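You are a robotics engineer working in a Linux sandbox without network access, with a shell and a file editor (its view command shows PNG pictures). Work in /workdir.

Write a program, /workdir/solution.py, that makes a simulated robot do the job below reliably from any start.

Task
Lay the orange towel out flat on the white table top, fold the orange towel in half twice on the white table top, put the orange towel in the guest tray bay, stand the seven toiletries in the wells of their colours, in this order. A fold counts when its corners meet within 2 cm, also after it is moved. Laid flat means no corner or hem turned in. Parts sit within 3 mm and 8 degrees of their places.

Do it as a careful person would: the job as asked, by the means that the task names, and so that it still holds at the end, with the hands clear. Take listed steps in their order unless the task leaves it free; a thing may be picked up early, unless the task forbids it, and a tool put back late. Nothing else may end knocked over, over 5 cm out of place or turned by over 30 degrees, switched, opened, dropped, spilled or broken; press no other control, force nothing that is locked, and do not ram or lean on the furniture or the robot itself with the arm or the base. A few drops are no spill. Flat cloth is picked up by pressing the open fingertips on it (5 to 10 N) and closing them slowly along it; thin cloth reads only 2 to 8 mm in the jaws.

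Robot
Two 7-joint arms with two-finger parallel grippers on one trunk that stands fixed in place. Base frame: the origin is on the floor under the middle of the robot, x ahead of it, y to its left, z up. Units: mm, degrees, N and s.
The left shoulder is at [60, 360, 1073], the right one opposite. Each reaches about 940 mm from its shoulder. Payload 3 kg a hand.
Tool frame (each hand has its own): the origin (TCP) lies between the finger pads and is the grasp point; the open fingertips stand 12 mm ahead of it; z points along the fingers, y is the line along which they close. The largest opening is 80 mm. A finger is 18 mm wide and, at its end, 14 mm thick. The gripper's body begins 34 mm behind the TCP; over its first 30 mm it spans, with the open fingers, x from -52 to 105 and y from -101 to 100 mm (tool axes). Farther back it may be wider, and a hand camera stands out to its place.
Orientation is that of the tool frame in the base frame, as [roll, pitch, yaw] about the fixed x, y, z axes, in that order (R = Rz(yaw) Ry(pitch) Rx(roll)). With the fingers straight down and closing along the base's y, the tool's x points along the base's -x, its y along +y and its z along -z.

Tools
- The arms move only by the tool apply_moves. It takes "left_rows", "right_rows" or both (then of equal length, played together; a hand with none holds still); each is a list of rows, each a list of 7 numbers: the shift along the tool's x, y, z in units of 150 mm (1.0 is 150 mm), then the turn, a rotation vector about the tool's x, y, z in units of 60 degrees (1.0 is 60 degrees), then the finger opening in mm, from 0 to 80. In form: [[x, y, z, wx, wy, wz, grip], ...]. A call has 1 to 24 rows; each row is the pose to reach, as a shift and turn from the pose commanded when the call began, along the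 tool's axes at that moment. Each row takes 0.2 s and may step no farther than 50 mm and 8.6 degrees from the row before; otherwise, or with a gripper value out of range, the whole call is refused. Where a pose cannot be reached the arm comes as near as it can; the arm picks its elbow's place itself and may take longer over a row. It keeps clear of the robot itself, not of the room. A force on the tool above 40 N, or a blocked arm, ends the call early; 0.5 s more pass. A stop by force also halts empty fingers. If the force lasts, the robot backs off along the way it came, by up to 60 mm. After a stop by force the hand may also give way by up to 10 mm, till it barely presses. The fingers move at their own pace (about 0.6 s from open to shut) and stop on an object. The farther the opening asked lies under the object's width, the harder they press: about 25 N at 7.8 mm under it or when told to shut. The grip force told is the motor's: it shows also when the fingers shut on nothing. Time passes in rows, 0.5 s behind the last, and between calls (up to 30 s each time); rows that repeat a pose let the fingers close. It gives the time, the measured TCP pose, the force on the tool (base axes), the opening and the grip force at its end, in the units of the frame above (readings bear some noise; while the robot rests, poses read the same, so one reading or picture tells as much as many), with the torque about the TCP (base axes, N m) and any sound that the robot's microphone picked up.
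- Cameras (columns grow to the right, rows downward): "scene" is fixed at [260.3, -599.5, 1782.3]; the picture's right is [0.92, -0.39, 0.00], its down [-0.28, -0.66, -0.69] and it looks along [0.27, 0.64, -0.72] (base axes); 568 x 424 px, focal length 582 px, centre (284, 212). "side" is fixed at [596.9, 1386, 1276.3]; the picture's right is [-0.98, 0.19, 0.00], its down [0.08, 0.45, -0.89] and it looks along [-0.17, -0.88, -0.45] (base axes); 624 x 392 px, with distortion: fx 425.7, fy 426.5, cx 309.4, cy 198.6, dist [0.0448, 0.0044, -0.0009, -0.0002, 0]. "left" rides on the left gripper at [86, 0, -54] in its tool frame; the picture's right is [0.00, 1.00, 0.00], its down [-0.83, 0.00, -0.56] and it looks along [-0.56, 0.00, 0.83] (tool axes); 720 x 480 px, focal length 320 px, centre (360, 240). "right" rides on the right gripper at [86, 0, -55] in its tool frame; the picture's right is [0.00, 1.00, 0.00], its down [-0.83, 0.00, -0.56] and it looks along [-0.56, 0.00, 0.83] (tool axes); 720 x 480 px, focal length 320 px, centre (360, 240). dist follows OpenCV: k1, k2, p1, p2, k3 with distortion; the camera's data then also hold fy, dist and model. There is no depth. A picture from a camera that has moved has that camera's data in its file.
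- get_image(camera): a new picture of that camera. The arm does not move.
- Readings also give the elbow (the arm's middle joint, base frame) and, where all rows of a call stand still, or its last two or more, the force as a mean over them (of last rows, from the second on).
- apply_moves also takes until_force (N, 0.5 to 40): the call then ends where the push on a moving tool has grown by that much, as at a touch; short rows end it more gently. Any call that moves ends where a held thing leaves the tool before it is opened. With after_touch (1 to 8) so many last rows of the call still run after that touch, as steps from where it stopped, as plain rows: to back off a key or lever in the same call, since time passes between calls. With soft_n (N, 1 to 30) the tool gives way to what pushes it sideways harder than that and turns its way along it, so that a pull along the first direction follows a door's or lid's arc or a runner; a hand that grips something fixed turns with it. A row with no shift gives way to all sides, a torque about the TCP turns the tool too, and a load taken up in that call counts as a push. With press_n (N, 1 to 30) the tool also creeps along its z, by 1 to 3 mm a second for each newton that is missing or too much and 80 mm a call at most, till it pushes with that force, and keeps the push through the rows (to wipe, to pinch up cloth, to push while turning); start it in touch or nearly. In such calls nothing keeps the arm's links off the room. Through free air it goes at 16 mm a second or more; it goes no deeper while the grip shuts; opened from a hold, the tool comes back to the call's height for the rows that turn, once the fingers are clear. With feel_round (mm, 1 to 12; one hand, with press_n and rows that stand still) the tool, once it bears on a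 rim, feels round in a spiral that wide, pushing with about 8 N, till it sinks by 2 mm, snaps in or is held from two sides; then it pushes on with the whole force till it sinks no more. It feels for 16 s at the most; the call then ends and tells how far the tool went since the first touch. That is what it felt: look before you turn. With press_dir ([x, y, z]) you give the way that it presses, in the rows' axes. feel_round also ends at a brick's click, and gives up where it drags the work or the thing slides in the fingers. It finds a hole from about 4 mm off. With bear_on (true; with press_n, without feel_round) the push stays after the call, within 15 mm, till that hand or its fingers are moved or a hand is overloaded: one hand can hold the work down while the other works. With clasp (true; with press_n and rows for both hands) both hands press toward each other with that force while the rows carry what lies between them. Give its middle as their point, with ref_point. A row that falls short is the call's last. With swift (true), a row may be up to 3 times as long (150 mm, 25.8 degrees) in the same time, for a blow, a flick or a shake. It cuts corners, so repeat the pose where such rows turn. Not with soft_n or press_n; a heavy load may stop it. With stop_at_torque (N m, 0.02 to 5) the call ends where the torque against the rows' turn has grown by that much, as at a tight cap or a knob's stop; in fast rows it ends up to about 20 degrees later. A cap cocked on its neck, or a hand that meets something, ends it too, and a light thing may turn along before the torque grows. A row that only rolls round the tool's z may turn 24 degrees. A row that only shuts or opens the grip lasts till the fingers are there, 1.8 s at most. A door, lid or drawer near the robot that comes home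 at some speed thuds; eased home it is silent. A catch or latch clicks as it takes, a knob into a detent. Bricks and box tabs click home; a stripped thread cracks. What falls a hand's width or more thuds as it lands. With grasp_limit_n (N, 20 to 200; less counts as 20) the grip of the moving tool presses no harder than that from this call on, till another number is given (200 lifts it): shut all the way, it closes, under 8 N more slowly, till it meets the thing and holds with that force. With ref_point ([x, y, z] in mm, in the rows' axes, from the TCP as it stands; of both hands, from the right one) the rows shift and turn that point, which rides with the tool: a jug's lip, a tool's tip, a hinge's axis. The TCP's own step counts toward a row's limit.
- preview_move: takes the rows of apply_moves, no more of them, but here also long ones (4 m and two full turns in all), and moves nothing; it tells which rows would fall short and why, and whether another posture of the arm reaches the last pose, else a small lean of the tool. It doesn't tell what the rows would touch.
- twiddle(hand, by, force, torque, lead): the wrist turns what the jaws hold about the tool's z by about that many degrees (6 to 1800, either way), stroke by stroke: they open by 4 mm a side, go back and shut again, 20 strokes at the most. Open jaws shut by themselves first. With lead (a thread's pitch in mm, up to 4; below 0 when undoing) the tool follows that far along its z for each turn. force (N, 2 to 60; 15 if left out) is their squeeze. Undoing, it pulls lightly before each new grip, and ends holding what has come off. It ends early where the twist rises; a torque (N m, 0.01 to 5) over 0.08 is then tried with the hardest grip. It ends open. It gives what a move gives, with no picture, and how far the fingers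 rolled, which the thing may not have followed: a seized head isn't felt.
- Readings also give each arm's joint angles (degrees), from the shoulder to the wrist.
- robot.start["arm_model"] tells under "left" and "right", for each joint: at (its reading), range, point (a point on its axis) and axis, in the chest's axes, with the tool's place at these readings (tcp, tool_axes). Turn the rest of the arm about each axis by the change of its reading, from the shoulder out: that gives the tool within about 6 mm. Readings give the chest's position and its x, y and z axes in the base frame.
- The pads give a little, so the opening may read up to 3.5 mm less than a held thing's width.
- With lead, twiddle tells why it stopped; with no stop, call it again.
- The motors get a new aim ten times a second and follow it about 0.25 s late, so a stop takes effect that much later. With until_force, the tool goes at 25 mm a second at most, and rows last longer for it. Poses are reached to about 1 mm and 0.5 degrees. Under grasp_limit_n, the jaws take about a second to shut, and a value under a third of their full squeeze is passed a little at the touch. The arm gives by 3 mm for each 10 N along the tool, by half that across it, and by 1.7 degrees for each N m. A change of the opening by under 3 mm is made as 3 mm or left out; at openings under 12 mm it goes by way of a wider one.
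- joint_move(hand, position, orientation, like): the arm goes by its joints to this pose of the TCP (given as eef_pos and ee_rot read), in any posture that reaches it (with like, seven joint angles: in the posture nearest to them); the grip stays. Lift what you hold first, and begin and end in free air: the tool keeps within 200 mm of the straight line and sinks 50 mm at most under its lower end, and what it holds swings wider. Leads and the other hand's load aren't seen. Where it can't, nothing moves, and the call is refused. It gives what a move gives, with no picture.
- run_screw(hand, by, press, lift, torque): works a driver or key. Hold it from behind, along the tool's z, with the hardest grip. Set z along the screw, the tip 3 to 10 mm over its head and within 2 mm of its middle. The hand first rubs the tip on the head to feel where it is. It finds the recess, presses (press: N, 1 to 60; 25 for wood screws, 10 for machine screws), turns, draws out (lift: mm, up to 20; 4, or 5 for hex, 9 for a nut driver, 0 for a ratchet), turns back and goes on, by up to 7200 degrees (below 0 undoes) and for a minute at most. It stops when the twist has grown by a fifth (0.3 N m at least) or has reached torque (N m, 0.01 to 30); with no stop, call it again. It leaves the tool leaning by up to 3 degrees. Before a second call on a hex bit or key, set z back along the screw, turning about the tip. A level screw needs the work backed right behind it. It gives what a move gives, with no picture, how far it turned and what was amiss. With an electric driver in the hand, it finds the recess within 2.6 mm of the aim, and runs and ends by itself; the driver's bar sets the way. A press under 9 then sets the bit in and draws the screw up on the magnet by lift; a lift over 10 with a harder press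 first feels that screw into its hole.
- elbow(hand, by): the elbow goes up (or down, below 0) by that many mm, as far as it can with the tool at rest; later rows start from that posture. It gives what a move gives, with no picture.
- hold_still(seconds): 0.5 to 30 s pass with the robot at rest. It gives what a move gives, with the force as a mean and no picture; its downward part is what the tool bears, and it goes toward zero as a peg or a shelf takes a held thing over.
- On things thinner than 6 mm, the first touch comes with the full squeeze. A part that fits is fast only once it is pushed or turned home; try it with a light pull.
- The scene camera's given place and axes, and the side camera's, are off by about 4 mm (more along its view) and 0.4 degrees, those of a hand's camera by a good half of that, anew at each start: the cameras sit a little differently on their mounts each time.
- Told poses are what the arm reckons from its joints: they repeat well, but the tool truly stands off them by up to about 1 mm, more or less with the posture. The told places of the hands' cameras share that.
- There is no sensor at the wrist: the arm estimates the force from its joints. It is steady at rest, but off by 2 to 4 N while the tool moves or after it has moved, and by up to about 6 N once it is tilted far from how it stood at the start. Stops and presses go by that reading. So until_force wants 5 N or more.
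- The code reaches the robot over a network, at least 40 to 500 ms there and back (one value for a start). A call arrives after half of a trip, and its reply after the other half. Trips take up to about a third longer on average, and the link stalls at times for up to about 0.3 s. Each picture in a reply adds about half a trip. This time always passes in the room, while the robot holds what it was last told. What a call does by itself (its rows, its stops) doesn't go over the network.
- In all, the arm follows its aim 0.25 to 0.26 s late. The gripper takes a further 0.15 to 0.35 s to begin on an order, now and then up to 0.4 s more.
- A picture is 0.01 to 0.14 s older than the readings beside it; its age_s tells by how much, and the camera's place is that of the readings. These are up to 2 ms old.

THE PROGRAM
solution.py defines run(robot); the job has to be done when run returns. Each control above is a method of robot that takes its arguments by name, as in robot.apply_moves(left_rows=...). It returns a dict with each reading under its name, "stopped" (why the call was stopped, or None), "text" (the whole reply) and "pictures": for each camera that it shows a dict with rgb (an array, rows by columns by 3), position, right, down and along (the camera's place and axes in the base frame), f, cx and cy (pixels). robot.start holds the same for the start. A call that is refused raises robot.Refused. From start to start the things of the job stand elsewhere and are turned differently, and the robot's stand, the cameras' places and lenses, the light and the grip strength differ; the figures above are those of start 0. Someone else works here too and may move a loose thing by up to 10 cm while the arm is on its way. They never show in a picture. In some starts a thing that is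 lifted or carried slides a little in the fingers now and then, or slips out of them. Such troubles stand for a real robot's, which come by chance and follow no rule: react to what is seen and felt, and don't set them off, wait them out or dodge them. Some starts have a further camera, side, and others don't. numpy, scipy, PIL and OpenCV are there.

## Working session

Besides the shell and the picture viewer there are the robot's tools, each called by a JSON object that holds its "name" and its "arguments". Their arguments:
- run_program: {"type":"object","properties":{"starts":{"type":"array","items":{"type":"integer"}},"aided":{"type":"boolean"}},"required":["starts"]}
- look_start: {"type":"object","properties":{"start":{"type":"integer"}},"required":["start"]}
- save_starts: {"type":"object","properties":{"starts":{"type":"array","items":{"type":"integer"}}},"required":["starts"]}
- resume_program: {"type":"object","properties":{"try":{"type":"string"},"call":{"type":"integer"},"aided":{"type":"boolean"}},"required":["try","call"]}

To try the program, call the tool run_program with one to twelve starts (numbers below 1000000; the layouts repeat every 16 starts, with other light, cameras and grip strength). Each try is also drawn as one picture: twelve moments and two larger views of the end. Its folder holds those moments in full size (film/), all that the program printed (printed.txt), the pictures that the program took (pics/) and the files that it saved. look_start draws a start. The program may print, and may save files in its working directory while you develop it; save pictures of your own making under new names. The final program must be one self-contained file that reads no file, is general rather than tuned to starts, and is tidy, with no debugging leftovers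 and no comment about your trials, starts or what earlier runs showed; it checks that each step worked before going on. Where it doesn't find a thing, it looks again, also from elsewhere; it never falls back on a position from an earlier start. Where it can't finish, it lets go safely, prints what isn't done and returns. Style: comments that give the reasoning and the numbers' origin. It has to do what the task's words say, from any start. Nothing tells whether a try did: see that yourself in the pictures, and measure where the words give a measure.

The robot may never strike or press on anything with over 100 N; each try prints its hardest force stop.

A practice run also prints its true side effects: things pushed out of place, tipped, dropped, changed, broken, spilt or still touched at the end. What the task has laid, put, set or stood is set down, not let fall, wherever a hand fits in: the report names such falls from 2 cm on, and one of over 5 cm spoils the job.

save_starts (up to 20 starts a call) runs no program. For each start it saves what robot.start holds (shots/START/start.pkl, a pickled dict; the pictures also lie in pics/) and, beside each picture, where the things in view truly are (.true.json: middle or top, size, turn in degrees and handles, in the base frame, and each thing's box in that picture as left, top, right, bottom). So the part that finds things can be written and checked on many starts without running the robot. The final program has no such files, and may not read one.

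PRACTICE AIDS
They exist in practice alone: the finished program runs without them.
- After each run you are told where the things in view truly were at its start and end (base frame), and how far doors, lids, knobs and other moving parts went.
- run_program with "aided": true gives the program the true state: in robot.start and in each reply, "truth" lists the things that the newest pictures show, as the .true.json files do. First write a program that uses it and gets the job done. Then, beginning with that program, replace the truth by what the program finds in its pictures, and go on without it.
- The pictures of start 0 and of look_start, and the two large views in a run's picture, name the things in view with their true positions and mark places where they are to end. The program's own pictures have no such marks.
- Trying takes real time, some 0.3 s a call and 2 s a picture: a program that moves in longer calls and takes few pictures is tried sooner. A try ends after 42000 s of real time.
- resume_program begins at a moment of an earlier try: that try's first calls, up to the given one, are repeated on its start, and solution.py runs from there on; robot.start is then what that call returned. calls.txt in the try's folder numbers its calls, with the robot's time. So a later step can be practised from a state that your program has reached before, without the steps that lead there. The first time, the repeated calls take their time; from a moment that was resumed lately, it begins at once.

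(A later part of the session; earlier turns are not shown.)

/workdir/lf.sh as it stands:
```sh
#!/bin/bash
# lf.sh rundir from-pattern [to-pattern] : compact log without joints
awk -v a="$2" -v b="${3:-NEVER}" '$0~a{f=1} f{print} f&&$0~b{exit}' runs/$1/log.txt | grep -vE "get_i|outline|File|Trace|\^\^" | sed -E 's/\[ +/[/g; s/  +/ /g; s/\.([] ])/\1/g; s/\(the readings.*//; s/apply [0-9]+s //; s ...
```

```bash
cd /workdir && cat p/f_towel.py p/t_dev.py p/t_towel.py
```

```text
# ---------------------------------------------------------------- laying out and folding the towel

TIP = 12.           # the fingertips stand this far ahead of the TCP
LEAST_GAP = 2.3     # one layer reads about 4 between the fingers; under this they hold nothing
CHEAPEST = operator.itemgetter(0)


def directions(corners):
    """Unit vectors along the towel, to the left, and across it, away from the robot."""
    along = unit(corners[2] + corners[3] - corners[0] - corners[1])
    return along, -normal(along)


class Folder:
    """Lays the towel out, folds it and puts it in the bay.

    The heap is opened step by step. Dragged by one corner, the towel becomes a kite, which shows the
    opposite corner or a long hem. Hung from its diagonal and laid down, it always has a long hem on
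    top. Hung from a long hem and laid down, it is flat, or will be after a second pass.
    """

    def __init__(self, room, stocker):
        self.room, self.arms, self.stocker = room, room.arms, stocker
        self.centre = np.array([room.near + 210, room.tray.outline()[:, 1].max() + 310])     # where to look for it
        self.used = []          # places where a pinch failed, or where the fingers last let go

    # ---- looking

    def look(self, hand='left', height=430, layers=1):
        """The outline of the whole towel from straight above; the slight pitch keeps the fingers out of the way."""
        room, outline = self.room, None
        for shift in ((0, 0), (0, 0), (0, 0), (0, -250), (150, 250), (0, -600)):
            spot = self.centre + (0 if outline else np.array(shift))
            hand = hand if spot[1] > -120 else 'right'
            with contextlib.suppress(Trouble):
                outline = Outline(self.arms.look(hand, spot, height, 8), room, TABLE + LAYER * layers)
                self.centre, height = outline.centre, min(height + 50, 520)
                if outline.whole and norm(outline.centre - spot) < 110:
                    break
        if outline is None:
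            raise Trouble('the towel was not found')
        # A heap is up to 85 high, and its height goes with how little of the table it covers.
        room.cloth = raised(outline.points[::401], TABLE + np.clip(24 / (outline.area * layers), 20, 85))
        show(outline)
        return outline

    def find_corners(self, picture, expected, layers=1):
        """Where these corners are in a close picture; None if one of them is missing."""
        outline = Outline(picture, self.room, TABLE + LAYER * layers)
        show(outline, expected)
        points = [corner.point for corner in outline.corners if abs(corner.angle - 90) < 30]
        found = np.array([min(points, key=lambda point: norm(point - place), default=place + 99) for place in expected])
        log('   corner', expected, found - expected)
        return found if np.linalg.norm(found - expected, axis=1).max() < 32 else None

    def confirm(self, picture, expected, layers=1):
        found = self.find_corners(picture, expected, layers)
        if found is None:
            raise Trouble('the towel is not where it was')
        return found

    def find_end(self, picture, end, inward, layers):
        """The two corners of an end of the folded towel, from a close picture.

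        The layers seldom end exactly together, so lines are fitted to the outermost of them.
        """
        outline = Outline(picture, self.room, TABLE + LAYER * layers)
        frame = np.array([unit(end[1] - end[0]), inward])
        u, v = np.linalg.solve(frame.T, (outline.contour - end.mean(0)).T)
        hem = (np.abs(u) < 50) & (np.abs(v) < 35)
        if hem.sum() > 90:
            line = np.polyfit(u[hem], v[hem], 1)
            sides = u[np.abs(v - line[1] - 24) < 16]
            if abs(np.ptp(sides) - WIDTH / 2) < 25:
                found = end.mean(0) + [[u, np.polyval(line, u)] for u in (sides.min(), sides.max())] @ frame
                show(outline, found); log('   end', found.round().tolist(), (found - end).round().tolist())
                return found
        raise Trouble('the towel is not where it was')

    @staticmethod
    def rectangle(outline, width, length, slack, skew):
        """The outline's corners, anticlockwise from the near right one, if it is a rectangle of this size."""
        points = np.array([corner.point for corner in outline.corners if abs(corner.angle - 90) < skew and corner.bend < skew / 4])
        if len(points) != 4:
            return None
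        points = np.roll(points, -np.argmin(points.sum(1)), axis=0)
        sides = np.linalg.norm(np.roll(points, -1, axis=0) - points, axis=1)
        log('   sides', sides, 'area', outline.area)
        spare = outline.area * WIDTH * LENGTH - width * length
        return points if np.abs(sides - [width, length] * 2).max() < slack and abs(spare) < slack * length else None

    # ---- the place of work

    def clear_site(self):
        """Chooses where to lay the towel out: within both arms' reach, and with the fewest bottles to move aside."""
        room = self.room

        def in_the_way(site):
            return [name for name, (foot, _) in room.loose.items() if crowds(foot[:2] - site)]

        def cost(site):
            far_right = stretch('right', pitched([*site + [WIDTH - 12, 22], TABLE + 15], 90, 0, 0))
            near_left = stretch('left', pitched([*site + [12, LENGTH - 22], TABLE + 15], -90, 0, 0))
            return (max(far_right - 695, 0) + max(262 - near_left, 0) + 30 * len(in_the_way(site))
                    + norm(site - [room.near + 65, room.left - 85 - LENGTH]) / 20)

        room.site = min(grid(room.near + np.arange(35, 200, 10), np.arange(
            room.tray.outline()[:, 1].max() + 35, room.left - 35 - LENGTH, 10), 0)[..., :2].reshape(-1, 2), key=cost)
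        log('site', room.site, in_the_way(room.site))
        for _ in range(6):
            if not in_the_way(room.site):
                return
            try:
                self.stocker.shift(in_the_way(room.site))
            except Trouble as trouble:
                log('TROUBLE', trouble)
                self.stocker.recover()
                room.scan()

    # ---- pinching

    def pinch_pose(self, hand, corner, hem, inward, turns=(0,), inset=22, opening=50, layers=1):
        """(cost, pose) for a pinch across the hem that runs from a corner, or turned by one of `turns`.

        One finger lands on the cloth and the other just outside it, where it pushes the hem up. This is
        surer than a pinch on the cloth alone, over which the fingers may slide.
        """
        room, best = self.room, (np.inf, None)
        across = normal(hem) * np.sign(normal(hem) @ inward)
        point, obstacles = corner + inset * hem + (opening / 2 - 13) * across, room.obstacles(cloth=False)
        if point[0] < room.near + 18 or point[1] > room.left - 18:
            return best
        for turn, pitch, roll in itertools.product(turns, (0, -10, 8, -20, -30, -40), (0, 4, -4)):
            cost = abs(wrap(2 * turn)) / 16 + abs(turn) / 60 + abs(pitch) / 8 + abs(roll) / 2
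            yaw = wrap(bearing(hem) + turn * np.sign(normal(hem) @ inward), middle_yaw(hand, point))
            if cost >= best[0] or abs(yaw - middle_yaw(hand, point)) > 145:
                continue
            pose = pitched([*point, TABLE + .5 + LAYER * layers], yaw, pitch, opening)
            pose[4:6] += roll * normal(heading(yaw))
            pose[:3] -= TIP * axes(pose)[:, 2] - 9 * abs(np.sin(np.radians(pitch))) * UP    # 9: half a finger's width
            if all(in_reach(hand, lifted(pose, by)) for by in (0, 70)):
                space = room.clearance(pose, obstacles)
                if space > 5:
                    best = min(best, (cost + max(20 - space, 0) / 4, pose), key=CHEAPEST)
        return best

    def corner_pinch(self, hand, corner, turns):
        return min((self.pinch_pose(hand, corner.point, hem, corner.inward, turns) for hem in corner.sides), key=CHEAPEST)

    def hover(self, poses):
        """Brings the hands over these poses, at travel height."""
        arms, ways = self.arms, {}
        for hand, pose in poses.items():
            arms.unwind(hand)
            over = lifted(pose, TRAVEL - pose[2])
            over[4:6] = over[4:6] if in_reach(hand, over) else least_lean(hand, over)
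            ways[hand] = arms.withdrawn(hand) + [over, over]
        arms.move(ways)
        for hand in poses:
            arms.sync(hand)

    def descend(self, poses):
        """Down to the cloth, ever more slowly, so that the fingers don't strike the table."""
        self.used += [pose[:2] for pose in poses.values()]
        self.arms.move({hand: [lifted(pose, by) for by in (70, 35, 15, 7, 3, 1)] for hand, pose in poses.items()})

    def pinch(self, poses, layers=1):
        """Presses the fingertips on the cloth and closes them slowly along it, one hand after the other."""
        arms = self.arms
        self.descend(poses)
        for hand, pose in poses.items():
            arms.go(hand, {}, {}, {}, press_n=7)
            closing = [dict(grip=grip) for grip in (*np.linspace(pose[6], 13, 5)[1:], 0, 0)]
            if arms.pose[hand][2] > pose[2] - LAYER * layers + 1.4:
                arms.go(hand, *closing, press_n=7)
            else:       # astride a narrow tip: pressed on the bare table the fingers would judder, so ease off first
                arms.go(hand, lifted(arms.pose[hand], 3), *closing)
            if arms.gap(hand) < LEAST_GAP:
                raise Trouble('the fingers missed the towel')

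    def check_hold(self, *hands, layers=1):
        if any(self.arms.gap(hand) < LEAST_GAP * layers for hand in hands):
            raise Trouble('the towel slipped from the fingers')

    def let_go(self, *hands, opening=25):
        """Opens a little, so that the fingers don't push the cloth about, and draws them out upward."""
        poses = {hand: self.arms.pose[hand] for hand in hands}
        self.used = [pose[:2] for pose in poses.values()]
        self.arms.move({hand: [lifted(pose, by, opening) for by in (0, 25, 85)] for hand, pose in poses.items()})

    def worn(self, point):
        return any(norm(point - place) < 60 for place in self.used)

    def recover(self):
        """Lets the towel down onto the table if it is still held."""
        arms, used = self.arms, self.used
        holding = [hand for hand in HANDS if arms.pose[hand][6] < 10]
        if holding:
            with contextlib.suppress(Trouble):
                arms.move({hand: [dict(xy=np.minimum(arms.pose[hand][:2], [np.inf, self.room.left - 70]),
                                       z=min(arms.pose[hand][2], TABLE + 45))] for hand in holding}, 30)
            self.let_go(*holding)
            self.used += used

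    # ---- laying out

    def lay(self, span, way):
        """Hangs the towel between both hands and lays it down, away from the robot (way 1) or toward it (-1).

        The free edge touches down at the site's side, and the hands then sink as fast as they advance.
        """
        site = self.room.site
        start, middle = site[0] + WIDTH * (way < 0), min(site[1] + LENGTH / 2, self.room.left - span / 2 - 65)

        def sweep(marks, step):
            self.arms.move({hand: [dict(xy=(start + way * x, middle + SIDE[hand] * span / 2), z=TABLE + z, yaw=-90 * SIDE[hand])
                                   for x, z in marks] for hand in HANDS}, step)

        self.arms.move({hand: [dict(z=TABLE + 60)] for hand in HANDS})
        sweep([(120, 190), (-10, 320), (-40, 305)], 45)
        sweep([(-35, 282), (10, 255), (245, 50), (270, 35)], 30)
        self.let_go(*HANDS)
        self.centre = site + [WIDTH / 2, LENGTH / 2]

    def spread(self, outline):
        """Lays the towel out from a long hem, if one can be seen and taken at both ends."""
        best = np.inf, None, None
        for left, right in itertools.permutations(outline.corners, 2):
            length, along = norm(left.point - right.point), unit(left.point - right.point)
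            if not 425 < length < 515 or along[1] < .3:
                continue
            edge, inward, poses = outline.edge(right.point, left.point), left.inward + right.inward, {}
            cost = 40 * (1 - edge) + abs(length - LENGTH) / 8
            for hand, corner in zip(HANDS, (left, right)):
                effort, poses[hand] = self.pinch_pose(hand, corner.point, -SIDE[hand] * along, inward, (0, -10, 15, 30, 45, 65, 90))
                cost += effort + corner.bend + abs(corner.angle - 90) / 10 + 5 * self.worn(corner.point)
            log('   pair', left.point, right.point, 'edge', edge, 'cost', cost)
            if edge > .8 and cost < best[0]:
                best = cost, poses, np.sign(normal(along) @ inward)     # laid the way it lay, the hem falls flat
        _, poses, way = best
        if poses:
            self.hover(poses)
            self.pinch(poses)
            self.lay(min(LENGTH - 47, norm((poses['left'] - poses['right'])[:2]) + 25), way)
        return bool(poses)

    def drag_out(self, outline):
        """Lifts the towel by the corner that stands out most, and drags it along the table into a kite."""
        arms, room = self.arms, self.room
        options = [(np.inf, None)]
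        for corner in outline.corners:
            effort, pose = self.corner_pinch('left', corner, (0, 20, 45, 180))
            options.append((4 * effort + 2 * corner.bend + 40 * self.worn(corner.point) - norm(corner.point - outline.centre), pose))
        pose = min(options, key=CHEAPEST)[1]
        if pose is None:
            raise Trouble('no corner of the towel can be taken')
        self.hover({'left': pose})
        self.pinch({'left': pose})
        # The diagonal is 560 long, so at 560 over the table the tip just hangs clear.
        foot = np.array([room.site[0] + 130, max(room.site[1] - 70, room.tray.outline()[:, 1].max() + 75)])
        head = np.array([room.site[0] + 190, min(foot[1] + 560, room.left - 15)])
        along = unit(head - foot)
        arms.go('left', dict(z=TABLE + 150), dict(xy=foot + 170 * along, z=TABLE + 560, yaw=-90), *[dict(xy=foot)] * 5)
        arms.go('left', dict(xy=foot + 90 * along, z=TABLE + 500), dict(xy=head - 30 * along, z=TABLE + 50), dict(xy=head, z=TABLE + 38))
        self.check_hold('left')
        self.centre = (foot + head) / 2
        return Outline(arms.look('right', foot + 190 * along, 420, 8), room)

    def open_kite(self, kite):
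        """The right hand takes the far end of a long hem or of the diagonal, and both lay the towel down again."""
        head, options = self.arms.pose['left'][:2], [(np.inf, None)]
        show(kite)
        for corner in kite.corners:
            length, along = norm(head - corner.point), unit(head - corner.point)
            if length < 410:
                continue
            is_hem = length < 485 and max(side @ along for side in corner.sides) > .95 and kite.edge(corner.point, head) > .8
            if is_hem:
                cost, pose = self.pinch_pose('right', corner.point, along, corner.inward, (0, -10, 15, 30, 45, 65, 90))
                span, way = LENGTH - 47, np.sign(normal(along) @ corner.inward)
            else:
                cost, pose = self.corner_pinch('right', corner, (0, 20, 45))
                cost, span, way = cost + 6 + max(520 - length, 0) / 8, 490, -1
            cost += corner.bend + abs(corner.angle - 90) / 5
            log('   kite', corner.point, length, is_hem, cost)
            options.append((cost, pose, min(span, length + 5), way))
        _, pose, *how = min(options, key=CHEAPEST)
        if pose is None:
            raise Trouble('the kite shows no second corner')
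        self.hover({'right': pose})
        self.pinch({'right': pose})
        self.lay(*how)

    def lay_flat(self):
        """Returns the flat towel's corners."""
        for attempt in range(12):
            try:
                outline = self.look()
                corners = self.rectangle(outline, WIDTH, LENGTH, 12, 13 + attempt / 2)
                if corners is not None and self.near_pinches(corners):
                    log('FLAT', SPY[0].truth.get('orange towel', {}).get('lies_open'))
                    return corners
                if not self.spread(outline):
                    self.open_kite(self.drag_out(outline))
            except Trouble as trouble:
                log('TROUBLE', trouble)
                self.recover()
        raise Trouble('the towel could not be laid flat')

    # ---- folding

    def near_pinches(self, corners):
        """The poses in which the hands take the flat towel's near corners, if it lies well for folding."""
        along, across = directions(corners)
        poses = {hand: self.pinch_pose(hand, corner, -SIDE[hand] * along, across)[1] for hand, corner in zip(HANDS, corners[[3, 0]])}
        if abs(along[0]) < .2 and all(pose is not None for pose in poses.values()):
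            return poses
        return None

    def fold_lengthwise(self, corners):
        """Both hands take the near corners over to the far ones. Returns the strip's corners."""
        arms, poses = self.arms, self.near_pinches(corners)
        along, across = directions(corners)
        self.hover(poses)
        for hand, corner in zip(HANDS, corners[[3, 0]]):
            poses[hand][:2] += self.confirm(arms.picture(hand), [corner])[0] - corner
        self.pinch(poses)
        goals = corners[[2, 1]] - 19 * across       # the pinches draw the towel toward them by this much

        def sweep(marks, step):
            line = unit(goals[0] - goals[1])
            arms.move({hand: [dict(xy=goals.mean(0) + short * normal(line) + (SPAN / 2 * SIDE[hand] - P['shear']) * line, z=TABLE + z,
                                   yaw=poses[hand][3]) for short, z in marks] for hand in HANDS}, step)
            self.check_hold(*HANDS)

        # The arc stays within the half width, so that the lying half is not pulled along.
        sweep([(270, 45), (200, 110), (140, 130), (140, 130)], 30)
        goals = np.array([self.confirm(arms.picture(hand), [goal])[0] for hand, goal in zip(HANDS, goals)])
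        sweep([(90, 95), (44, 50), (34, 38)], 25)       # the hem falls forward by 34 when it is let go
        self.let_go(*HANDS)
        self.centre = goals.mean(0) - WIDTH / 4 * across
        return self.folded(self.look(height=380, layers=4), WIDTH / 2, LENGTH)

    @staticmethod
    def folded(outline, width, length):
        """The corners of the box round the folded towel, anticlockwise from the near right one."""
        points = cv2.boxPoints(cv2.minAreaRect(outline.contour.astype(np.float32))).astype(float)
        points = points[np.argsort(wrap(bearing((points - points.mean(0)).T)))]
        sides = np.linalg.norm(points[1:3] - points[:2], axis=1)
        fill = outline.area * WIDTH * LENGTH / sides.prod()
        log('   sides', sides, 'fill', fill)
        if np.abs(sides - [width + 8, length + 4]).max() > 22 or fill < .85:
            raise Trouble('a fold went wrong')
        return points

    @staticmethod
    def astride(tip, inward, yaw, opening, step):
        """The pose that has one fingertip at `tip`, on the cloth, and the other one beside it and lower by `step`."""
        lean = np.degrees(np.arcsin(step / (max(opening, 36) + 14)))       # a fingertip is 14 thick
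        c, s = heading(lean)
        return np.array([*(tip[:2] - (TIP * s + opening / 2 * c) * inward), tip[2] + TIP * c - opening / 2 * s, yaw,
                         *(lean * inward), opening])

    def scoop(self, hand, end, inward, offset, bite, layers):
        """Takes all the layers at an end of the folded towel, `offset` from its far corner, `bite` deep.

        The inner finger holds the cloth down and stays where it is, so that the layers are not rubbed apart.
        The outer one slides along the table and pushes the hems up.
        """
        arms, step, opening = self.arms, P['step%d' % layers], bite + 16

        def pose(opening):
            tip = raised(end[1] + offset * unit(end[0] - end[1]) + bite * inward, TABLE + step - P['push%d' % layers])
            return self.astride(tip, inward, wrap(2 * bearing(normal(inward))) / 2, opening, step)

        self.hover({hand: pose(opening)})
        end = self.find_end(arms.picture(hand), end, inward, layers + 1)
        self.descend({hand: lifted(pose(opening), P['push%d' % layers] + 3)})
        shut = lifted(pose(5 * layers), 0, 0)
        arms.go(hand, *[lifted(pose(opening), by) for by in np.linspace(P['push%d' % layers] + 2, 0, 4)], *map(pose, np.arange(opening - 4, 5 * layers, -4)))
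        arms.go(hand, shut, shut, shut)
        self.check_hold(hand, layers=layers)

    def set_down(self, hand, tip, inward, opening, step):
        """The reverse of scooping: one finger stays on the cloth while the other one lets the hems down."""
        arms, yaw = self.arms, self.arms.pose[hand][3]
        arms.go(hand, lifted(self.astride(tip, inward, yaw, arms.gap(hand), step), 0, 0), step=20)
        arms.go(hand, *[self.astride(tip, inward, yaw, grip, step) for grip in np.linspace(arms.gap(hand) + 8, opening, 6)])
        self.let_go(hand, opening=opening)

    def fold_across(self, corners):
        """The left hand takes the strip's left end over to its right end. Returns the packet's corners."""
        arms, (along, across) = self.arms, directions(corners)
        offset, bite = P['off2'], P['bite2']
        self.scoop('left', corners[[3, 2]], -along, offset, bite, 2)
        start = arms.pose['left'][:2]
        arms.go('left', dict(xy=start - 15 * along, z=TABLE + 50), dict(xy=start - 105 * along, z=TABLE + 145), step=30)
        end = self.find_end(arms.look('right', corners[:2].mean(0), 250), corners[:2], along, 3)
        arms.go('right', dict(xy=end[0] - 320 * along, z=TABLE + 250))
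        # The towel's own corners are all on the far side, so that is where the ends have to meet.
        goal = end[1] - offset * across + (bite + P['short']) * along
        arms.go('left', *[dict(xy=goal + short * along, z=TABLE + z) for short, z in ((185, 175), (75, 115), (8, 50))], step=30)
        self.check_hold('left', layers=2)
        self.set_down('left', raised(goal, TABLE + P['z2']), along, bite + 16, 3)
        self.centre = end.mean(0) + LENGTH / 4 * along
        return self.folded(self.look('right', 300, 6), WIDTH / 2, LENGTH / 2)

    # ---- the bay

    def carry(self, corners):
        """Takes the packet by its open end, which keeps its corners together, and lays it in the bay."""
        arms, room, inward = self.arms, self.room, directions(corners)[0]
        offset, bite = P['off4'], P['bite4']
        room.find_tray()
        self.scoop('right', corners[:2], inward, offset, bite, 4)
        here = arms.pose['right'][:2]
        arms.go('right', dict(xy=here + 10 * inward, z=TABLE + 60, lean=15 * inward),
                dict(xy=here + 50 * inward, z=TABLE + 140, lean=10 * inward), dict(xy=here + 90 * inward, z=TABLE + 260), step=30)
        out = heading(room.tray.angle) * np.sign(heading(room.tray.angle)[0])
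        bay = room.tray.point(Tray.BAY) + (WIDTH / 4 - offset) * normal(out)
        # The way leads along the table's near side, where no bottles stand.
        arms.go('right', dict(xy=(bay[0] - 100, here[1]), z=TABLE + 270, yaw=bearing(out) + 90), dict(xy=bay - 100 * out), step=30)
        arms.go('right', *[dict(xy=bay + x * out, z=TABLE + z) for x, z in ((-140, 225), (-100, 185), (20, 85), (50, 45))], step=20)
        self.set_down('right', raised(bay + (P['end4'] - bite) * out, Tray.FLOOR + P['z4']), -out, bite + 8, 11)
        self.centre = bay
        return self.folded(self.look('right', 300, 8), LENGTH / 2, WIDTH / 2)


SPAN = 422
P = dict(push2=3, push4=3.5, step2=5.5, step4=12.5, off2=55, bite2=42, short=3, z2=22, shear=4, off4=55, bite4=54, z4=22, end4=126)

# ---- development only
import time, traceback
np.set_printoptions(precision=1, suppress=True, linewidth=250)
LOG = open('log.txt', 'w')
def log(*a): print(*[round(x, 2) if isinstance(x, float) else x for x in a], file=LOG, flush=True)
class Spy:
    def __init__(s, robot): s.r = robot; s.n = 0; s.truth = {t['name']: t for t in robot.start.get('truth', [])}; s.Refused = robot.Refused; s.start = robot.start
    def __getattr__(s, name):
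        def call(**k):
            t = time.time(); r = getattr(s.r, name)(**k); s.n += 1
            hs = [h for h in HANDS if (h + '_rows' in k or k.get('hand') == h) and h + '_eef_pos' in r]
            o = [f'[{s.n}] {name[:5]} {time.time() - t:.0f}s t={r.get("time")}', {a: b for a, b in k.items() if 'rows' not in a and 'dir' not in a} or '']
            for h in hs: o += [h[0].upper(), np.array(r[h + '_eef_pos']), np.array(r[h + '_ee_rot']).round(), 'F', np.array(r[h + '_ft_force']), 'gap', r[h + '_finger_gap'], np.round(r[h + '_joint angles']).astype(int)]
            log(*o, (r.get('stopped') or '').split(';')[0][11:])
            for t in r.get('truth', []):
                old = s.truth.get(t['name']); s.truth[t['name']] = t
                if t['name'] == 'orange towel':
                    if old is None or old['own_corners'] != t['own_corners']: log('     TRUTH', np.array(t['own_corners']).astype(int).tolist(), t['lies_open'], t['top_z'])
                elif old and 'centre' in old and 'centre' in t and 'towel' not in t['name'] and 'pyjama' not in t['name'] and norm(np.subtract(old['centre'], t['centre'])) > 1.5: log('     TRUTH', t['name'], t['centre'], t.get('tilt'))
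            return r
        return call
def report(room):
    T = room.arms.robot.truth
    log('edges', room.near, room.far, room.right, room.left, 'tray', room.tray.centre, room.tray.angle, 'bare', room.bare_wall[[0, -1]] if len(room.bare_wall) else None, room.bare_wall[np.nonzero(np.diff(room.bare_wall) > 11)[0][:, None] + [0, 1]])
    for n, (xy, ax) in room.loose.items():
        t = [v for k, v in T.items() if k.startswith(n) and 'table' not in k]
        log('   ', n, xy, ax, xy[:2] - t[0]['centre'][:2] if t else '')
SHOWN = [0]; SPY = [None]
def show(o, pts=()):
    spy = SPY[0]
    im = np.ascontiguousarray(np.clip(o.rgb * 200, 0, 255).astype(np.uint8)[..., ::-1])
    f = lambda p: tuple((np.array(p[:2]) - o.origin)[::-1].round().astype(int).tolist())
    for k in o.corners:
        cv2.circle(im, f(k.point), 6, (0, 255, 0), 1); cv2.putText(im, '%.0f/%.1f' % (k.angle, k.bend), f(k.point), 0, .6, (255, 0, 0), 2)
    for q in list(pts) + spy.truth.get('orange towel', {}).get('own_corners', []): cv2.circle(im, f(q), 3, (255, 0, 255), -1)
    lo = max(int(o.centre[1] - o.origin[1]) - 350, 0); lo = min(lo, im.shape[1] - 700)
    cv2.imwrite('o_%03d.jpg' % spy.n, im[:520, lo:lo + 700])
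    log('   outline', o.centre, 'area', o.area, o.whole, [(k.point.round().tolist(), round(k.angle), round(float(k.bend), 1)) for k in o.corners])
def spread_of(tag):
    T = SPY[0].truth['orange towel']; K = np.array(T['own_corners'], float)
    d = np.linalg.norm(K[:, None, :2] - K[None, :, :2], axis=-1); d = np.sort(d[np.triu_indices(4, 1)]).round().astype(int).tolist()
    msg = (tag, SPY[0].n, round(SPY[0].r_time()), T['lies_open'] if tag == 'flat' else d[:2] if tag == 'fold1' else d[-1])
    log('RESULT', *msg, K.astype(int).tolist()); print(*msg, end='; ')
def run(robot):
    SPY[0] = Spy(robot); arms = Arms(SPY[0]); room = Room(arms); SPY[0].r_time = lambda: arms.reply['time']
    try:
        room.survey()
        folder = Folder(room, Stocker(room))
        folder.look(); folder.clear_site()
        corners = folder.lay_flat(); spread_of('flat')
        corners = folder.fold_lengthwise(corners); spread_of('fold1')
        corners = folder.fold_across(corners); spread_of('fold2')
        corners = folder.carry(corners); spread_of('bay')
    except Exception as e:
        spread_of('fail')
        log(traceback.format_exc()); print('FAIL', repr(e))
```

```bash
cd /workdir && cat p/e_bottles.py p/t_bottles.py
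```

```text
# ---------------------------------------------------------------- standing the bottles in their wells

PITCHES = (0, 12, -15, 22, -25, 30)     # of the hand, at which its camera sees a held bottle's foot
STEEP_PITCHES = (-35, -45, -55)         # good enough for moving a bottle to an easier spot
LYING_PITCH = 20        # the most at which the camera still clears the table when the TCP is at a lying bottle
SKIM = 22               # a carried bottle's height over what is under it: room to slide a little, but no long fall


class Stocker:
    """Stands the toiletries in their wells."""

    def __init__(self, room):
        self.room, self.arms = room, room.arms
        self.hand = self.bottle = self.pitch = None     # bottle is None unless one is in the fingers
        self.hang = self.width = 0.     # from the TCP to the held bottle's foot, and between the fingers
        self.efforts = {}

    # ---- choosing poses

    @staticmethod
    def hold_height(bottle):
        """The pads take the body at its shoulder, so that the hand, 34 higher, clears the seated neighbours."""
        return 44 if bottle.shoulder == bottle.height else max(bottle.shoulder - 6, 58)

    def above(self, pose, by, grip=None):
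        """The pose raised; near the wall, a hand that leans toward it also backs off along its fingers."""
        pose = lifted(pose, by, grip)
        if pose[0] > self.arms.free_x:
            pose[0] -= by * max(np.tan(np.radians(pose[4])), 0)
        return pose

    def best_pose(self, hand, bottle, point, pitch, spare, obstacles, yaws=None, hang=0):
        """(cost, pose) of the best yaw for holding a bottle at a point; `spare` is the opening beyond its width."""
        best, middle = (np.inf, None), middle_yaw(hand, point)
        for yaw in wrap(np.arange(0, 360, 10.) if yaws is None else np.array(yaws), middle):
            pose = pitched(point, yaw, pitch, 2 * bottle.radius + spare)
            cost = abs(wrap(yaw)) / 30          # the wrist is most at ease with the camera on the robot's side
            way = [self.above(pose, by) for by in (0, 30, 60, 95)]
            if cost >= best[0] or abs(yaw - middle) > 145 or not all(in_reach(hand, p) for p in way):
                continue
            room = min(self.room.clearance(p, obstacles) for p in way)
            cost += 2 * max(.7 * spare - room, 0)
            if hang:        # nothing should stand between the camera and the foot when it is over its well
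                foot = point - (hang - WELL_DEPTH - 10) * UP
                sight = point + axes(pose) @ CAMERA - foot
                share = np.clip((obstacles - foot) @ sight / (sight @ sight), 0, 1)
                cost += max(13 - np.linalg.norm(obstacles - foot - np.outer(share, sight), axis=1).min(), 0)
            if room > 2 and cost < best[0]:
                best = cost, pose
        return best

    def take_pose(self, hand, name, pitch):
        room, bottle = self.room, BOTTLES[name]
        foot, axis = room.loose[name]
        if axis[2] > .5:
            return self.best_pose(hand, bottle, foot + self.hold_height(bottle) * UP, pitch, 20, room.obstacles(name))
        # A lying bottle is held just under its shoulder, and high enough for the fingertips to clear the floor.
        # If it is only to be laid elsewhere, it may be held either way round, and near its foot too.
        only_moved = pitch != LYING_PITCH
        points = [foot + along * axis + max(16.5 - bottle.radius, 0) * UP for along in (bottle.shoulder - 10, 16)[:1 + only_moved]]
        yaws = (bearing(-axis), bearing(axis))[:1 + only_moved]
        return min((self.best_pose(hand, bottle, point, pitch, 16, room.obstacles(name), yaws) for point in points),
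                   key=operator.itemgetter(0))

    def put_pose(self, hand, name, pitch, obstacles):
        hang = self.hold_height(BOTTLES[name])
        return self.best_pose(hand, BOTTLES[name], self.room.tray.seat(name) + hang * UP, pitch, 10, obstacles, hang=hang)

    def effort(self, name, seated):
        """How awkward it is to reach this bottle's well between the seated ones."""
        tray = self.room.tray
        near = frozenset(n for n in seated if abs(tray.order.index(n) - tray.order.index(name)) < 3)
        if (name, near) not in self.efforts:
            bodies = np.vstack([BOTTLES[n].body(tray.seat(n)) for n in near] + [np.zeros(3)])
            self.efforts[name, near] = min(100, *(abs(pitch) / 2 + self.put_pose(hand, name, pitch, bodies)[0]
                                                  for pitch in PITCHES for hand in HANDS))
        return self.efforts[name, near]

    def harm(self, name):
        """How much this bottle, once seated, would be in the way at the empty wells."""
        seated = self.room.seated
        return sum(max(self.effort(other, seated | {name}) - self.effort(other, seated) - 6, 0)
                   for other in BOTTLES.keys() - seated - {name})

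    def choose(self, handicaps):
        """(name, hand, pitch) of the standing bottle that is easiest to take straight to its well, or None."""
        room, best = self.room, (np.inf, None)
        harms = {name: self.harm(name) for name in BOTTLES.keys() - room.seated}
        names = [name for name, (_, axis) in room.loose.items() if axis[2] > .5 and harms[name] == min(harms.values())]
        for pitch, name, hand in itertools.product(PITCHES, names, HANDS):
            across = abs(room.loose[name][0][1] - SHOULDER[hand][1]) + abs(room.tray.well(name)[1] - SHOULDER[hand][1])
            cost = abs(pitch) / 2 + across / 100 + handicaps[name, hand, pitch]
            if handicaps[name, hand, pitch] >= 20:
                continue
            if cost < best[0]:
                cost += self.take_pose(hand, name, pitch)[0]
            if cost < best[0]:
                cost += self.put_pose(hand, name, pitch, room.obstacles(name))[0]
            if cost < best[0]:
                best = cost, (name, hand, pitch)
        return best[1]

    # ---- moving

    def travel(self, hand, pose):
        """Up, across and down to a pose, drawing back from the wall while the hand turns."""
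        arms = self.arms
        arms.unwind(hand)
        arms.make_room(hand, pose)
        over = self.above(pose, max(TRAVEL - pose[2], 0))
        turned = over.copy()
        turned[0] = min(over[0], arms.free_x)
        if not in_reach(hand, turned):
            turned[4:6] = least_lean(hand, turned)
        self.carry(hand, *arms.withdrawn(hand), turned, over, pose, pose)

    def carry(self, hand, *way, **options):
        arms, bottle = self.arms, self.bottle
        if arms.go(hand, *way, least_gap=bottle and self.width - 3, **options) != 'slipped':
            return
        self.width, self.hang = arms.gap(hand), bottle.height + 8
        if self.width < bottle.cap:     # otherwise the fingers have caught it again by its cap
            self.room.upset.add(bottle.name)
            self.let_go(80)
        raise Trouble('a bottle slipped in the fingers')

    def low_way(self, goal):
        """Poses that take the held bottle to the goal round the other things rather than high over them."""
        arms, room, start = self.arms, self.room, self.arms.pose[self.hand]
        # How low hand and bottle reach within each distance of the TCP, whatever their yaw.
        corners = hand_corners(lifted(start, 0, 2 * self.bottle.radius)) - start[:3]
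        shape = np.linspace(corners[:, :, None], corners[:, None], 6).reshape(-1, 3)
        shape = np.vstack([shape, [self.bottle.radius, 0, -self.hang]])
        distances = np.arange(0, 330., 5)
        lowest = np.array([shape[np.hypot(*shape[:, :2].T) + 14 > d, 2].min(initial=500) for d in distances])
        places = room.places(12, 0)
        xy, floor = places[..., :2].reshape(-1, 2), places[..., 2].ravel()
        things = np.vstack([room.obstacles(), raised(xy, np.maximum(floor, Tray.RIM))[floor > TABLE]])
        height = np.full(len(xy), TABLE + self.hang)
        for thing in things:
            height = np.maximum(height, thing[2] - np.interp(np.hypot(*(xy - thing[:2]).T), distances, lowest))
        # Height costs; so do the limits of the arm's reach, and places where a fallen bottle would be hard to get.
        reach = np.linalg.norm(xy - SHOULDER[self.hand][:2], axis=1)
        cramped = np.maximum(np.abs(reach - 540) - 230 + 3.6 * abs(self.pitch), 0)     # 3.6: the wrist's shift per degree
        space = np.minimum.reduce([spatial.cKDTree(things[:, :2]).query(xy)[0], xy[:, 0] - room.near,
                                   xy[:, 1] - room.right, room.left - xy[:, 1], room.far - 100 - xy[:, 0]])
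        cost = 1 + (height - TABLE - self.hang) / 20 + np.maximum(80 - space, 0) / 25 + cramped / 8
        pairs = spatial.cKDTree(xy).query_pairs(28, output_type='ndarray').T
        graph = sparse.coo_matrix((cost[pairs].sum(0) * np.linalg.norm(xy[pairs[0]] - xy[pairs[1]], axis=1), pairs),
                                  shape=(len(xy),) * 2)
        back = self.above(start, 60)
        first, last = (np.linalg.norm(xy - pose[:2], axis=1).argmin() for pose in (back, goal))
        toward = sparse.csgraph.dijkstra(graph, False, last, True)[1]
        path = [first]
        while path[-1] != last:
            path.append(toward[path[-1]])
        path = [first] + path + [last]
        zs = ndimage.maximum_filter1d(height[path], 3) + SKIM
        points = raised(np.vstack([start[:2], xy[path[1:-1]], goal[:2]]), zs)
        # The hand turns along the way, but not beside the wall or where the arm is cramped.
        turning = np.cumsum((points[:, 0] < arms.free_x + 25) / (1 + cramped[path]) + 1e-6)
        yaws = start[3] + (goal[3] - start[3]) * (turning - turning[0]) / (turning[-1] - turning[0])
        return [pitched(point, yaw, self.pitch, 0) for point, yaw in zip(points, yaws)] + [lifted(goal, zs[-1] - goal[2])]

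    def bring(self, goal):
        self.arms.make_room(self.hand, goal)
        way = self.low_way(lifted(goal, 0, 0))
        self.carry(self.hand, *way, way[-1], step=28)

    def take(self, name, hand, pitch):
        arms, room, bottle = self.arms, self.room, BOTTLES[name]
        take = self.take_pose(hand, name, pitch)[1]
        for _ in range(5):
            if take is None:
                raise Trouble(f'no clear way to grasp the {name} bottle')
            rise = room.floor(take[:2]) + 120 - take[2]     # the fingertips stay 20 over the tallest bottle
            self.travel(hand, self.above(take, rise, 80))
            room.confirm(arms.picture(hand), name)
            planned, take = take, self.take_pose(hand, name, pitch)[1]
            if take is None or norm(take[:3] - planned[:3]) > 12 or abs(take[3] - planned[3]) > 35:
                continue
            arms.go(hand, *[self.above(take, rise)] * 2)
            if not arms.go(hand, self.above(take, 25), take, step=10, until_force=6):
                break
            arms.go(hand, self.above(take, rise), step=20)
        else:
            raise Trouble(f'the {name} bottle keeps moving')
        arms.go(hand, dict(grip=0))
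        foot, axis = room.loose.pop(name)
        self.hand, self.bottle, self.pitch = hand, bottle, pitch
        self.hang, self.width = (arms.measured(hand)[:3] - foot) @ axis, arms.gap(hand)
        if abs(self.width - 2 * bottle.radius + 1) > 3.5:
            room.upset.add(name)
            self.let_go()
            raise Trouble(f'the fingers missed the {name} bottle')
        return axis

    def let_go(self, opening=None):
        opening, self.bottle = opening or 2 * self.bottle.radius + 10, None
        self.arms.sync(self.hand)
        here = self.arms.pose[self.hand]
        self.arms.go(self.hand, lifted(here, 1), lifted(here, 1, opening))
        self.arms.go(self.hand, *[self.above(here, by, opening) for by in (1, 15, 50, 90)], step=25)

    def lower(self, pose, step=3):
        """Goes down to a pose or till the bottle touches; returns how much higher the hand stayed."""
        self.carry(self.hand, lifted(pose, 0, 0), step=step, until_force=5)
        return self.arms.measured(self.hand)[2] - pose[2]

    # ---- the wells

    def foot_offset(self, play=2.5):
        """How far the held bottle's foot must go to be over its well; also corrects the tray's place.

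        A foot that has slid down looks like one that is nearer to the camera, so only `play` of that is believed.
        """
        arms, room, bottle = self.arms, self.room, self.bottle
        picture, expected = arms.picture(self.hand), arms.measured(self.hand)[:3] - self.hang * UP
        foot, match = bottle.held_foot(picture, expected)
        ignore = room.unhidden(picture)
        picture.cover(ignore, np.vstack([bottle.body(foot), bottle.body(expected + 30 * UP)]), 3)
        foot = expected + unit(foot - expected) * min(norm(foot - expected), play)
        tray = room.tray.refined(picture, 8, bottle.name, ignore)
        log('   foot', foot - expected, match, 'well', tray.well(bottle.name), tray.well(bottle.name) - room.tray.well(bottle.name), tray.match)
        if tray.match < .3 or match < .25:
            raise Trouble('the tray has been moved, or the bottle hangs askew')
        if tray.match > .5:
            room.tray.centre += tray.well(bottle.name) - room.tray.well(bottle.name)
        return room.tray.well(bottle.name) - foot[:2]

    def insert(self):
        """Lowers the held bottle into its well, which has only 1 mm of play all round."""
        arms, room, hand, name = self.arms, self.room, self.hand, self.bottle.name
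        put = self.put_pose(hand, name, self.pitch, room.obstacles())[1]
        if put is None:
            raise Trouble(f'no clear way to the {name} well')
        put[2], put[6] = Tray.FLOOR + self.hang, 0
        self.bring(put)
        if arms.pose[hand][2] > put[2] + WELL_DEPTH + 25:     # the well must be seen before going down between bottles
            self.foot_offset()
            put[:2] = room.tray.well(name)
        doubts, play = 0, 2.5
        for hop in [np.zeros(2)] * 3 + list(ring(1.4, 4)) + list(ring(2.4, 6)):
            # The foot's edge is told from the well's best when it is about 14 over the rim.
            short = self.lower(lifted(put, WELL_DEPTH + 14), 5) + WELL_DEPTH + 14
            if short < WELL_DEPTH + 17:
                self.carry(hand, lifted(put, WELL_DEPTH + 14))
                put[:2] += self.foot_offset(play) + hop
                self.carry(hand, *[lifted(put, WELL_DEPTH + 14)] * 2)
                short = self.lower(put)
            if 7 < short < 15:      # cocked in the well's mouth: rock it
                self.carry(hand, *[arms.pose[hand] + [*shift, 0, 0, 0, 0, 0] for shift in (*ring(1.5, 6), (0, 0))])
                short = self.lower(put)
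            log('   short', short)
            # The bottle may have slid in the fingers; a depth that repeats is the well's floor.
            doubts += short < 15
            if short < 7 or doubts > 1:
                self.let_go()
                room.seated.add(name)
                return
            if short > 15:          # on the rim, which tells how low the foot truly hangs
                self.hang, play = self.hang + short - WELL_DEPTH, 10
                put[2] = Tray.FLOOR + self.hang
            self.carry(hand, lifted(arms.pose[hand], 8), lifted(put, WELL_DEPTH + 14))
        raise Trouble(f'the {name} bottle did not go into its well')

    # ---- the table

    def free_pose(self, hand, name, pitch, hang, near, most=8):
        """A pose, costing `most` at most, that stands a bottle on a free spot of the table; or None."""
        for spot in self.room.free_spots(near):
            cost, pose = self.best_pose(hand, BOTTLES[name], spot + hang * UP, pitch, 20, self.room.obstacles(name))
            if cost < most:
                return pose
        return None

    def set_down(self):
        """Stands the held bottle on a free spot of the table."""
        name, here = self.bottle.name, self.arms.pose[self.hand][:2]
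        for most in (8, 30):
            pose = self.free_pose(self.hand, name, self.pitch, self.hang, here, most)
            if pose is not None:
                self.bring(pose)
                break
        else:
            pose = lifted(self.arms.pose[self.hand], self.room.floor(here) + self.hang - self.arms.pose[self.hand][2])
        self.lower(lifted(pose, -26))
        self.let_go()
        self.room.loose[name] = raised(pose[:2], self.room.floor(pose[:2])), UP

    def shift(self, names):
        """Moves one of these standing bottles to a free spot; returns its name."""
        for most, pitch, name, hand in itertools.product((8, 30), PITCHES + STEEP_PITCHES, names, HANDS):
            foot, hang = self.room.loose[name][0], self.hold_height(BOTTLES[name])
            if self.take_pose(hand, name, pitch)[0] < 25 and self.free_pose(hand, name, pitch, hang, foot[:2], most) is not None:
                self.take(name, hand, pitch)
                self.set_down()
                return name
        raise Trouble('no bottle can be moved aside')

    def stand_up(self, name):
        """Stands a lying bottle on its foot; if it lies awkwardly for that, lays it handier for the next time."""
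        arms, room, bottle = self.arms, self.room, BOTTLES[name]
        middle = room.loose[name][0] + room.loose[name][1] * bottle.height / 2
        hands = sorted(HANDS, key=lambda hand: abs(middle[1] - SHOULDER[hand][1]))
        # Cap and foot are told apart best from straight above.
        room.confirm(arms.look(hands[0], middle[:2], 250), name, (1, -1))
        for pitch, hand in itertools.product((LYING_PITCH, 0, -20, -40), hands):
            if self.take_pose(hand, name, pitch)[1] is not None:
                break
        else:
            raise Trouble(f'the lying {name} bottle cannot be grasped')
        axis = self.take(name, hand, pitch)
        held = arms.pose[hand]
        if pitch == LYING_PITCH:
            # A quarter turn about the closing line; the squat jar rights itself from less, and the hand needs that room.
            height, pitch = self.hang + 2, pitch - (86 if self.hang > 45 else 70)
            yaws = (-90, 90, -110, 110, -70, 70)
        else:
            height = held[2] - room.floor(held[:2])
            yaws = np.array([-90, 90]) + bearing(axis) - held[3]
        self.carry(hand, self.above(held, 20), self.above(held, 110), step=25)
        for spot in room.free_spots(held[:2])[:60]:
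            pose = self.best_pose(hand, bottle, spot + height * UP, pitch, 16, room.obstacles(), yaws)[1]
            if pose is None:
                continue
            way = [pitched(spot + 140 * UP, pose[3], self.pitch, 0), lifted(pose, 140 - height, 0), lifted(pose, 15, 0)]
            if arms.can_follow(hand, *arms.withdrawn(hand), *way, pose):
                arms.make_room(hand, spot)
                self.carry(hand, *arms.withdrawn(hand), *way, step=30)
                break
        else:
            pose = held
            self.carry(hand, self.above(held, 15), step=25)
        self.lower(lifted(pose, -10))
        self.let_go(2 * bottle.radius + 16)

    def recover(self):
        """After a step has failed: puts down what is held, and makes sure of the tray and of what is in it."""
        if self.bottle:
            self.set_down()
        try:
            self.room.check_wells()
        except Trouble:
            self.room.find_tray()
            self.room.check_wells()

    def run(self):
        room, shifted, handicaps, failed = self.room, set(), collections.Counter(), False
        for _ in range(30):
            choice = None
            try:
                if failed:
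                    self.recover()
                    failed = False
                if len(room.seated) == len(BOTTLES):
                    room.check_wells()
                    if len(room.seated) == len(BOTTLES):
                        return
                if BOTTLES.keys() - room.seated - room.loose.keys():
                    room.scan()
                choice = self.choose(handicaps)
                lying = [name for name, (_, axis) in room.loose.items() if axis[2] < .5]
                log('choice', choice, lying)
                if choice:
                    self.take(*choice)
                    self.insert()
                elif lying:
                    choice = min(lying, key=handicaps.__getitem__)
                    self.stand_up(choice)
                elif room.loose.keys() - shifted:
                    shifted.add(self.shift(room.loose.keys() - shifted))
                else:
                    room.upset, room.mirages, room.loose = set(BOTTLES), [], {}
                    room.check_wells()
                    shifted.clear()
                    handicaps.clear()
            except Trouble as trouble:
                log('TROUBLE', trouble)
                failed = True
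                handicaps[choice] += 7
        raise Trouble('not every toiletry stands in its well')
def run(robot):
    arms = Arms(Spy(robot)); room = Room(arms)
    try:
        room.survey(); report(room)
        Stocker(room).run()
        arms.look('right', room.tray.point([0, -118]), 330)
    except Exception as e:
        log(traceback.format_exc()); print('FAIL', repr(e))
```

```bash
cd /workdir && cat lc.sh st.py; ls runs/042_start58 runs/042_start58/pics | head -80; ./lc.sh runs/042_start58 "RESULT fold2"
```

```text
#!/bin/bash
# lc.sh rundir from : one line per call with the true corners
./lf.sh $1 "$2" "${3:-NEVER}" 160 | grep -vE "corner|^ \[[0-9 -]|sides" | sed -E 's/\] [0-9.]+ [0-9.]+$//; s/, / /g; s/TRUTH //; s/row [0-9]+.*left the tool/LEFT/' | uniq | awk '/^\[/{if(l)print l; l=$0; t=0; next} /^ +\[\[/{if(!t)l=l" "$0; t=1; next} {if(l)print l; l=""; print} END{print l}' | grep -E "\[\[|TROUBLE" | sed -E 's/  +/ /g' | cut -c1-175
import sys,re,glob,json,numpy as np
# st.py run... : corner offsets per stage, layers ordered L1..L4
for run in sys.argv[1:]:
  for d in sorted(glob.glob(f'runs/{run}_start*')):
    R={}; txt=open(d+'/log.txt').read()
    for m in re.finditer(r'^RESULT (\w+) (\d+) (\d+) (.*?) (\[\[.*\]\])',txt,re.M): R[m[1]]=(np.array(json.loads(m[5]),float),m[2],m[3])
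    o=d[5:].replace('_start','/')+' '
    if 'flat' in R: o+=f"flat@{R['flat'][1]} "
    if 'fold1' in R:
        K=R['fold1'][0]; i=np.argsort(K[:,1]); r=sorted(i[:2],key=lambda j:K[j,2]); l=sorted(i[2:],key=lambda j:K[j,2])
        if 'flat' in R:
            F=R['flat'][0]; r=sorted(r,key=lambda j:-F[j,0]); l=sorted(l,key=lambda j:-F[j,0])
        L=[r[0],r[1],l[1],l[0]]
        f=lambda v:'(%+d %+d)'%tuple(v)
        o+=f"f1@{R['fold1'][1]} R{f((K[L[1]]-K[L[0]])[:2])} L{f((K[L[2]]-K[L[3]])[:2])}"
        for tag in ('fold2','bay','fail'):
            if tag in R:
                K=R[tag][0][L]; D=(K-K[0])[1:,:2]; sp=np.linalg.norm(K[:,None,:2]-K[None,:,:2],axis=-1).max()
                D=np.c_[D[:,1],D[:,0]] if K[0,1]<R['fold1'][0][:,1].min()-100 else np.c_[D[:,0],-D[:,1]]
                o+=f" | {tag}@{R[tag][1]} {''.join(map(f,D))} ={sp:.0f}"
    print(o, len(re.findall('TROUBLE',txt)) or '', *re.findall(r'Trouble: (.*)',txt)[-1:])
runs/042_start58:
calls.txt
film
film.png
log.txt
o_016.jpg
o_018.jpg
o_026.jpg
o_037.jpg
o_052.jpg
o_065.jpg
o_067.jpg
o_068.jpg
o_075.jpg
o_076.jpg
o_081.jpg
o_083.jpg
o_090.jpg
o_098.jpg
o_102.jpg
o_114.jpg
pics
printed.txt
solution.py

runs/042_start58/pics:
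000_left.json
000_left.png
000_right.json
000_right.png
000_scene.json
000_scene.png
000_side.json
000_side.png
003_left.json
003_left.png
004_right.json
004_right.png
007_right.json
007_right.png
009_right.json
009_right.png
013_right.json
013_right.png
018_left.json
018_left.png
020_left.json
020_left.png
022_left.json
022_left.png
034_right.json
034_right.png
049_left.json
049_left.png
066_left.json
066_left.png
068_left.json
068_left.png
085_left.json
085_left.png
088_left.json
088_left.png
089_right.json
089_right.png
097_left.json
097_left.png
098_right.json
098_right.png
104_left.json
104_left.png
106_left.json
106_left.png
114_right.json
114_right.png
124_right.json
124_right.png
126_right.json
126_right.png
128_right.json
128_right.pngawk: fatal: cannot open file `runs/runs/042_start58/log.txt' for reading: No such file or directory
```

```bash
cd /workdir && ./lc.sh runs/042_start59 "RESULT flat"; ./lc.sh runs/042_start55 "RESULT fold2"; grep -n "force" runs/042_start55/log.txt | grep -v until | cut -c1-300
```

```text
59:[38] apply 5s t=94.6 {'press_n': 7} L [395.9 589.6 752.5] [180.  -0. 118.] F [-1.   2.  -1.3] gap 49.9 [ -29   23   -3  152   10    6 -103] row 3 (left hand): the force on the tool passed its limit at 40 N (the readings are from after the stop)
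60:TROUBLE the arm was stopped: stopped in row 3 (left hand): the force on the tool passed its limit at 40 N (the readings are from after the stop); the commanded pose is now the measured oneawk: fatal: cannot open file `runs/runs/042_start59/log.txt' for reading: No such file or directory
awk: fatal: cannot open file `runs/runs/042_start55/log.txt' for reading: No such file or directory
```

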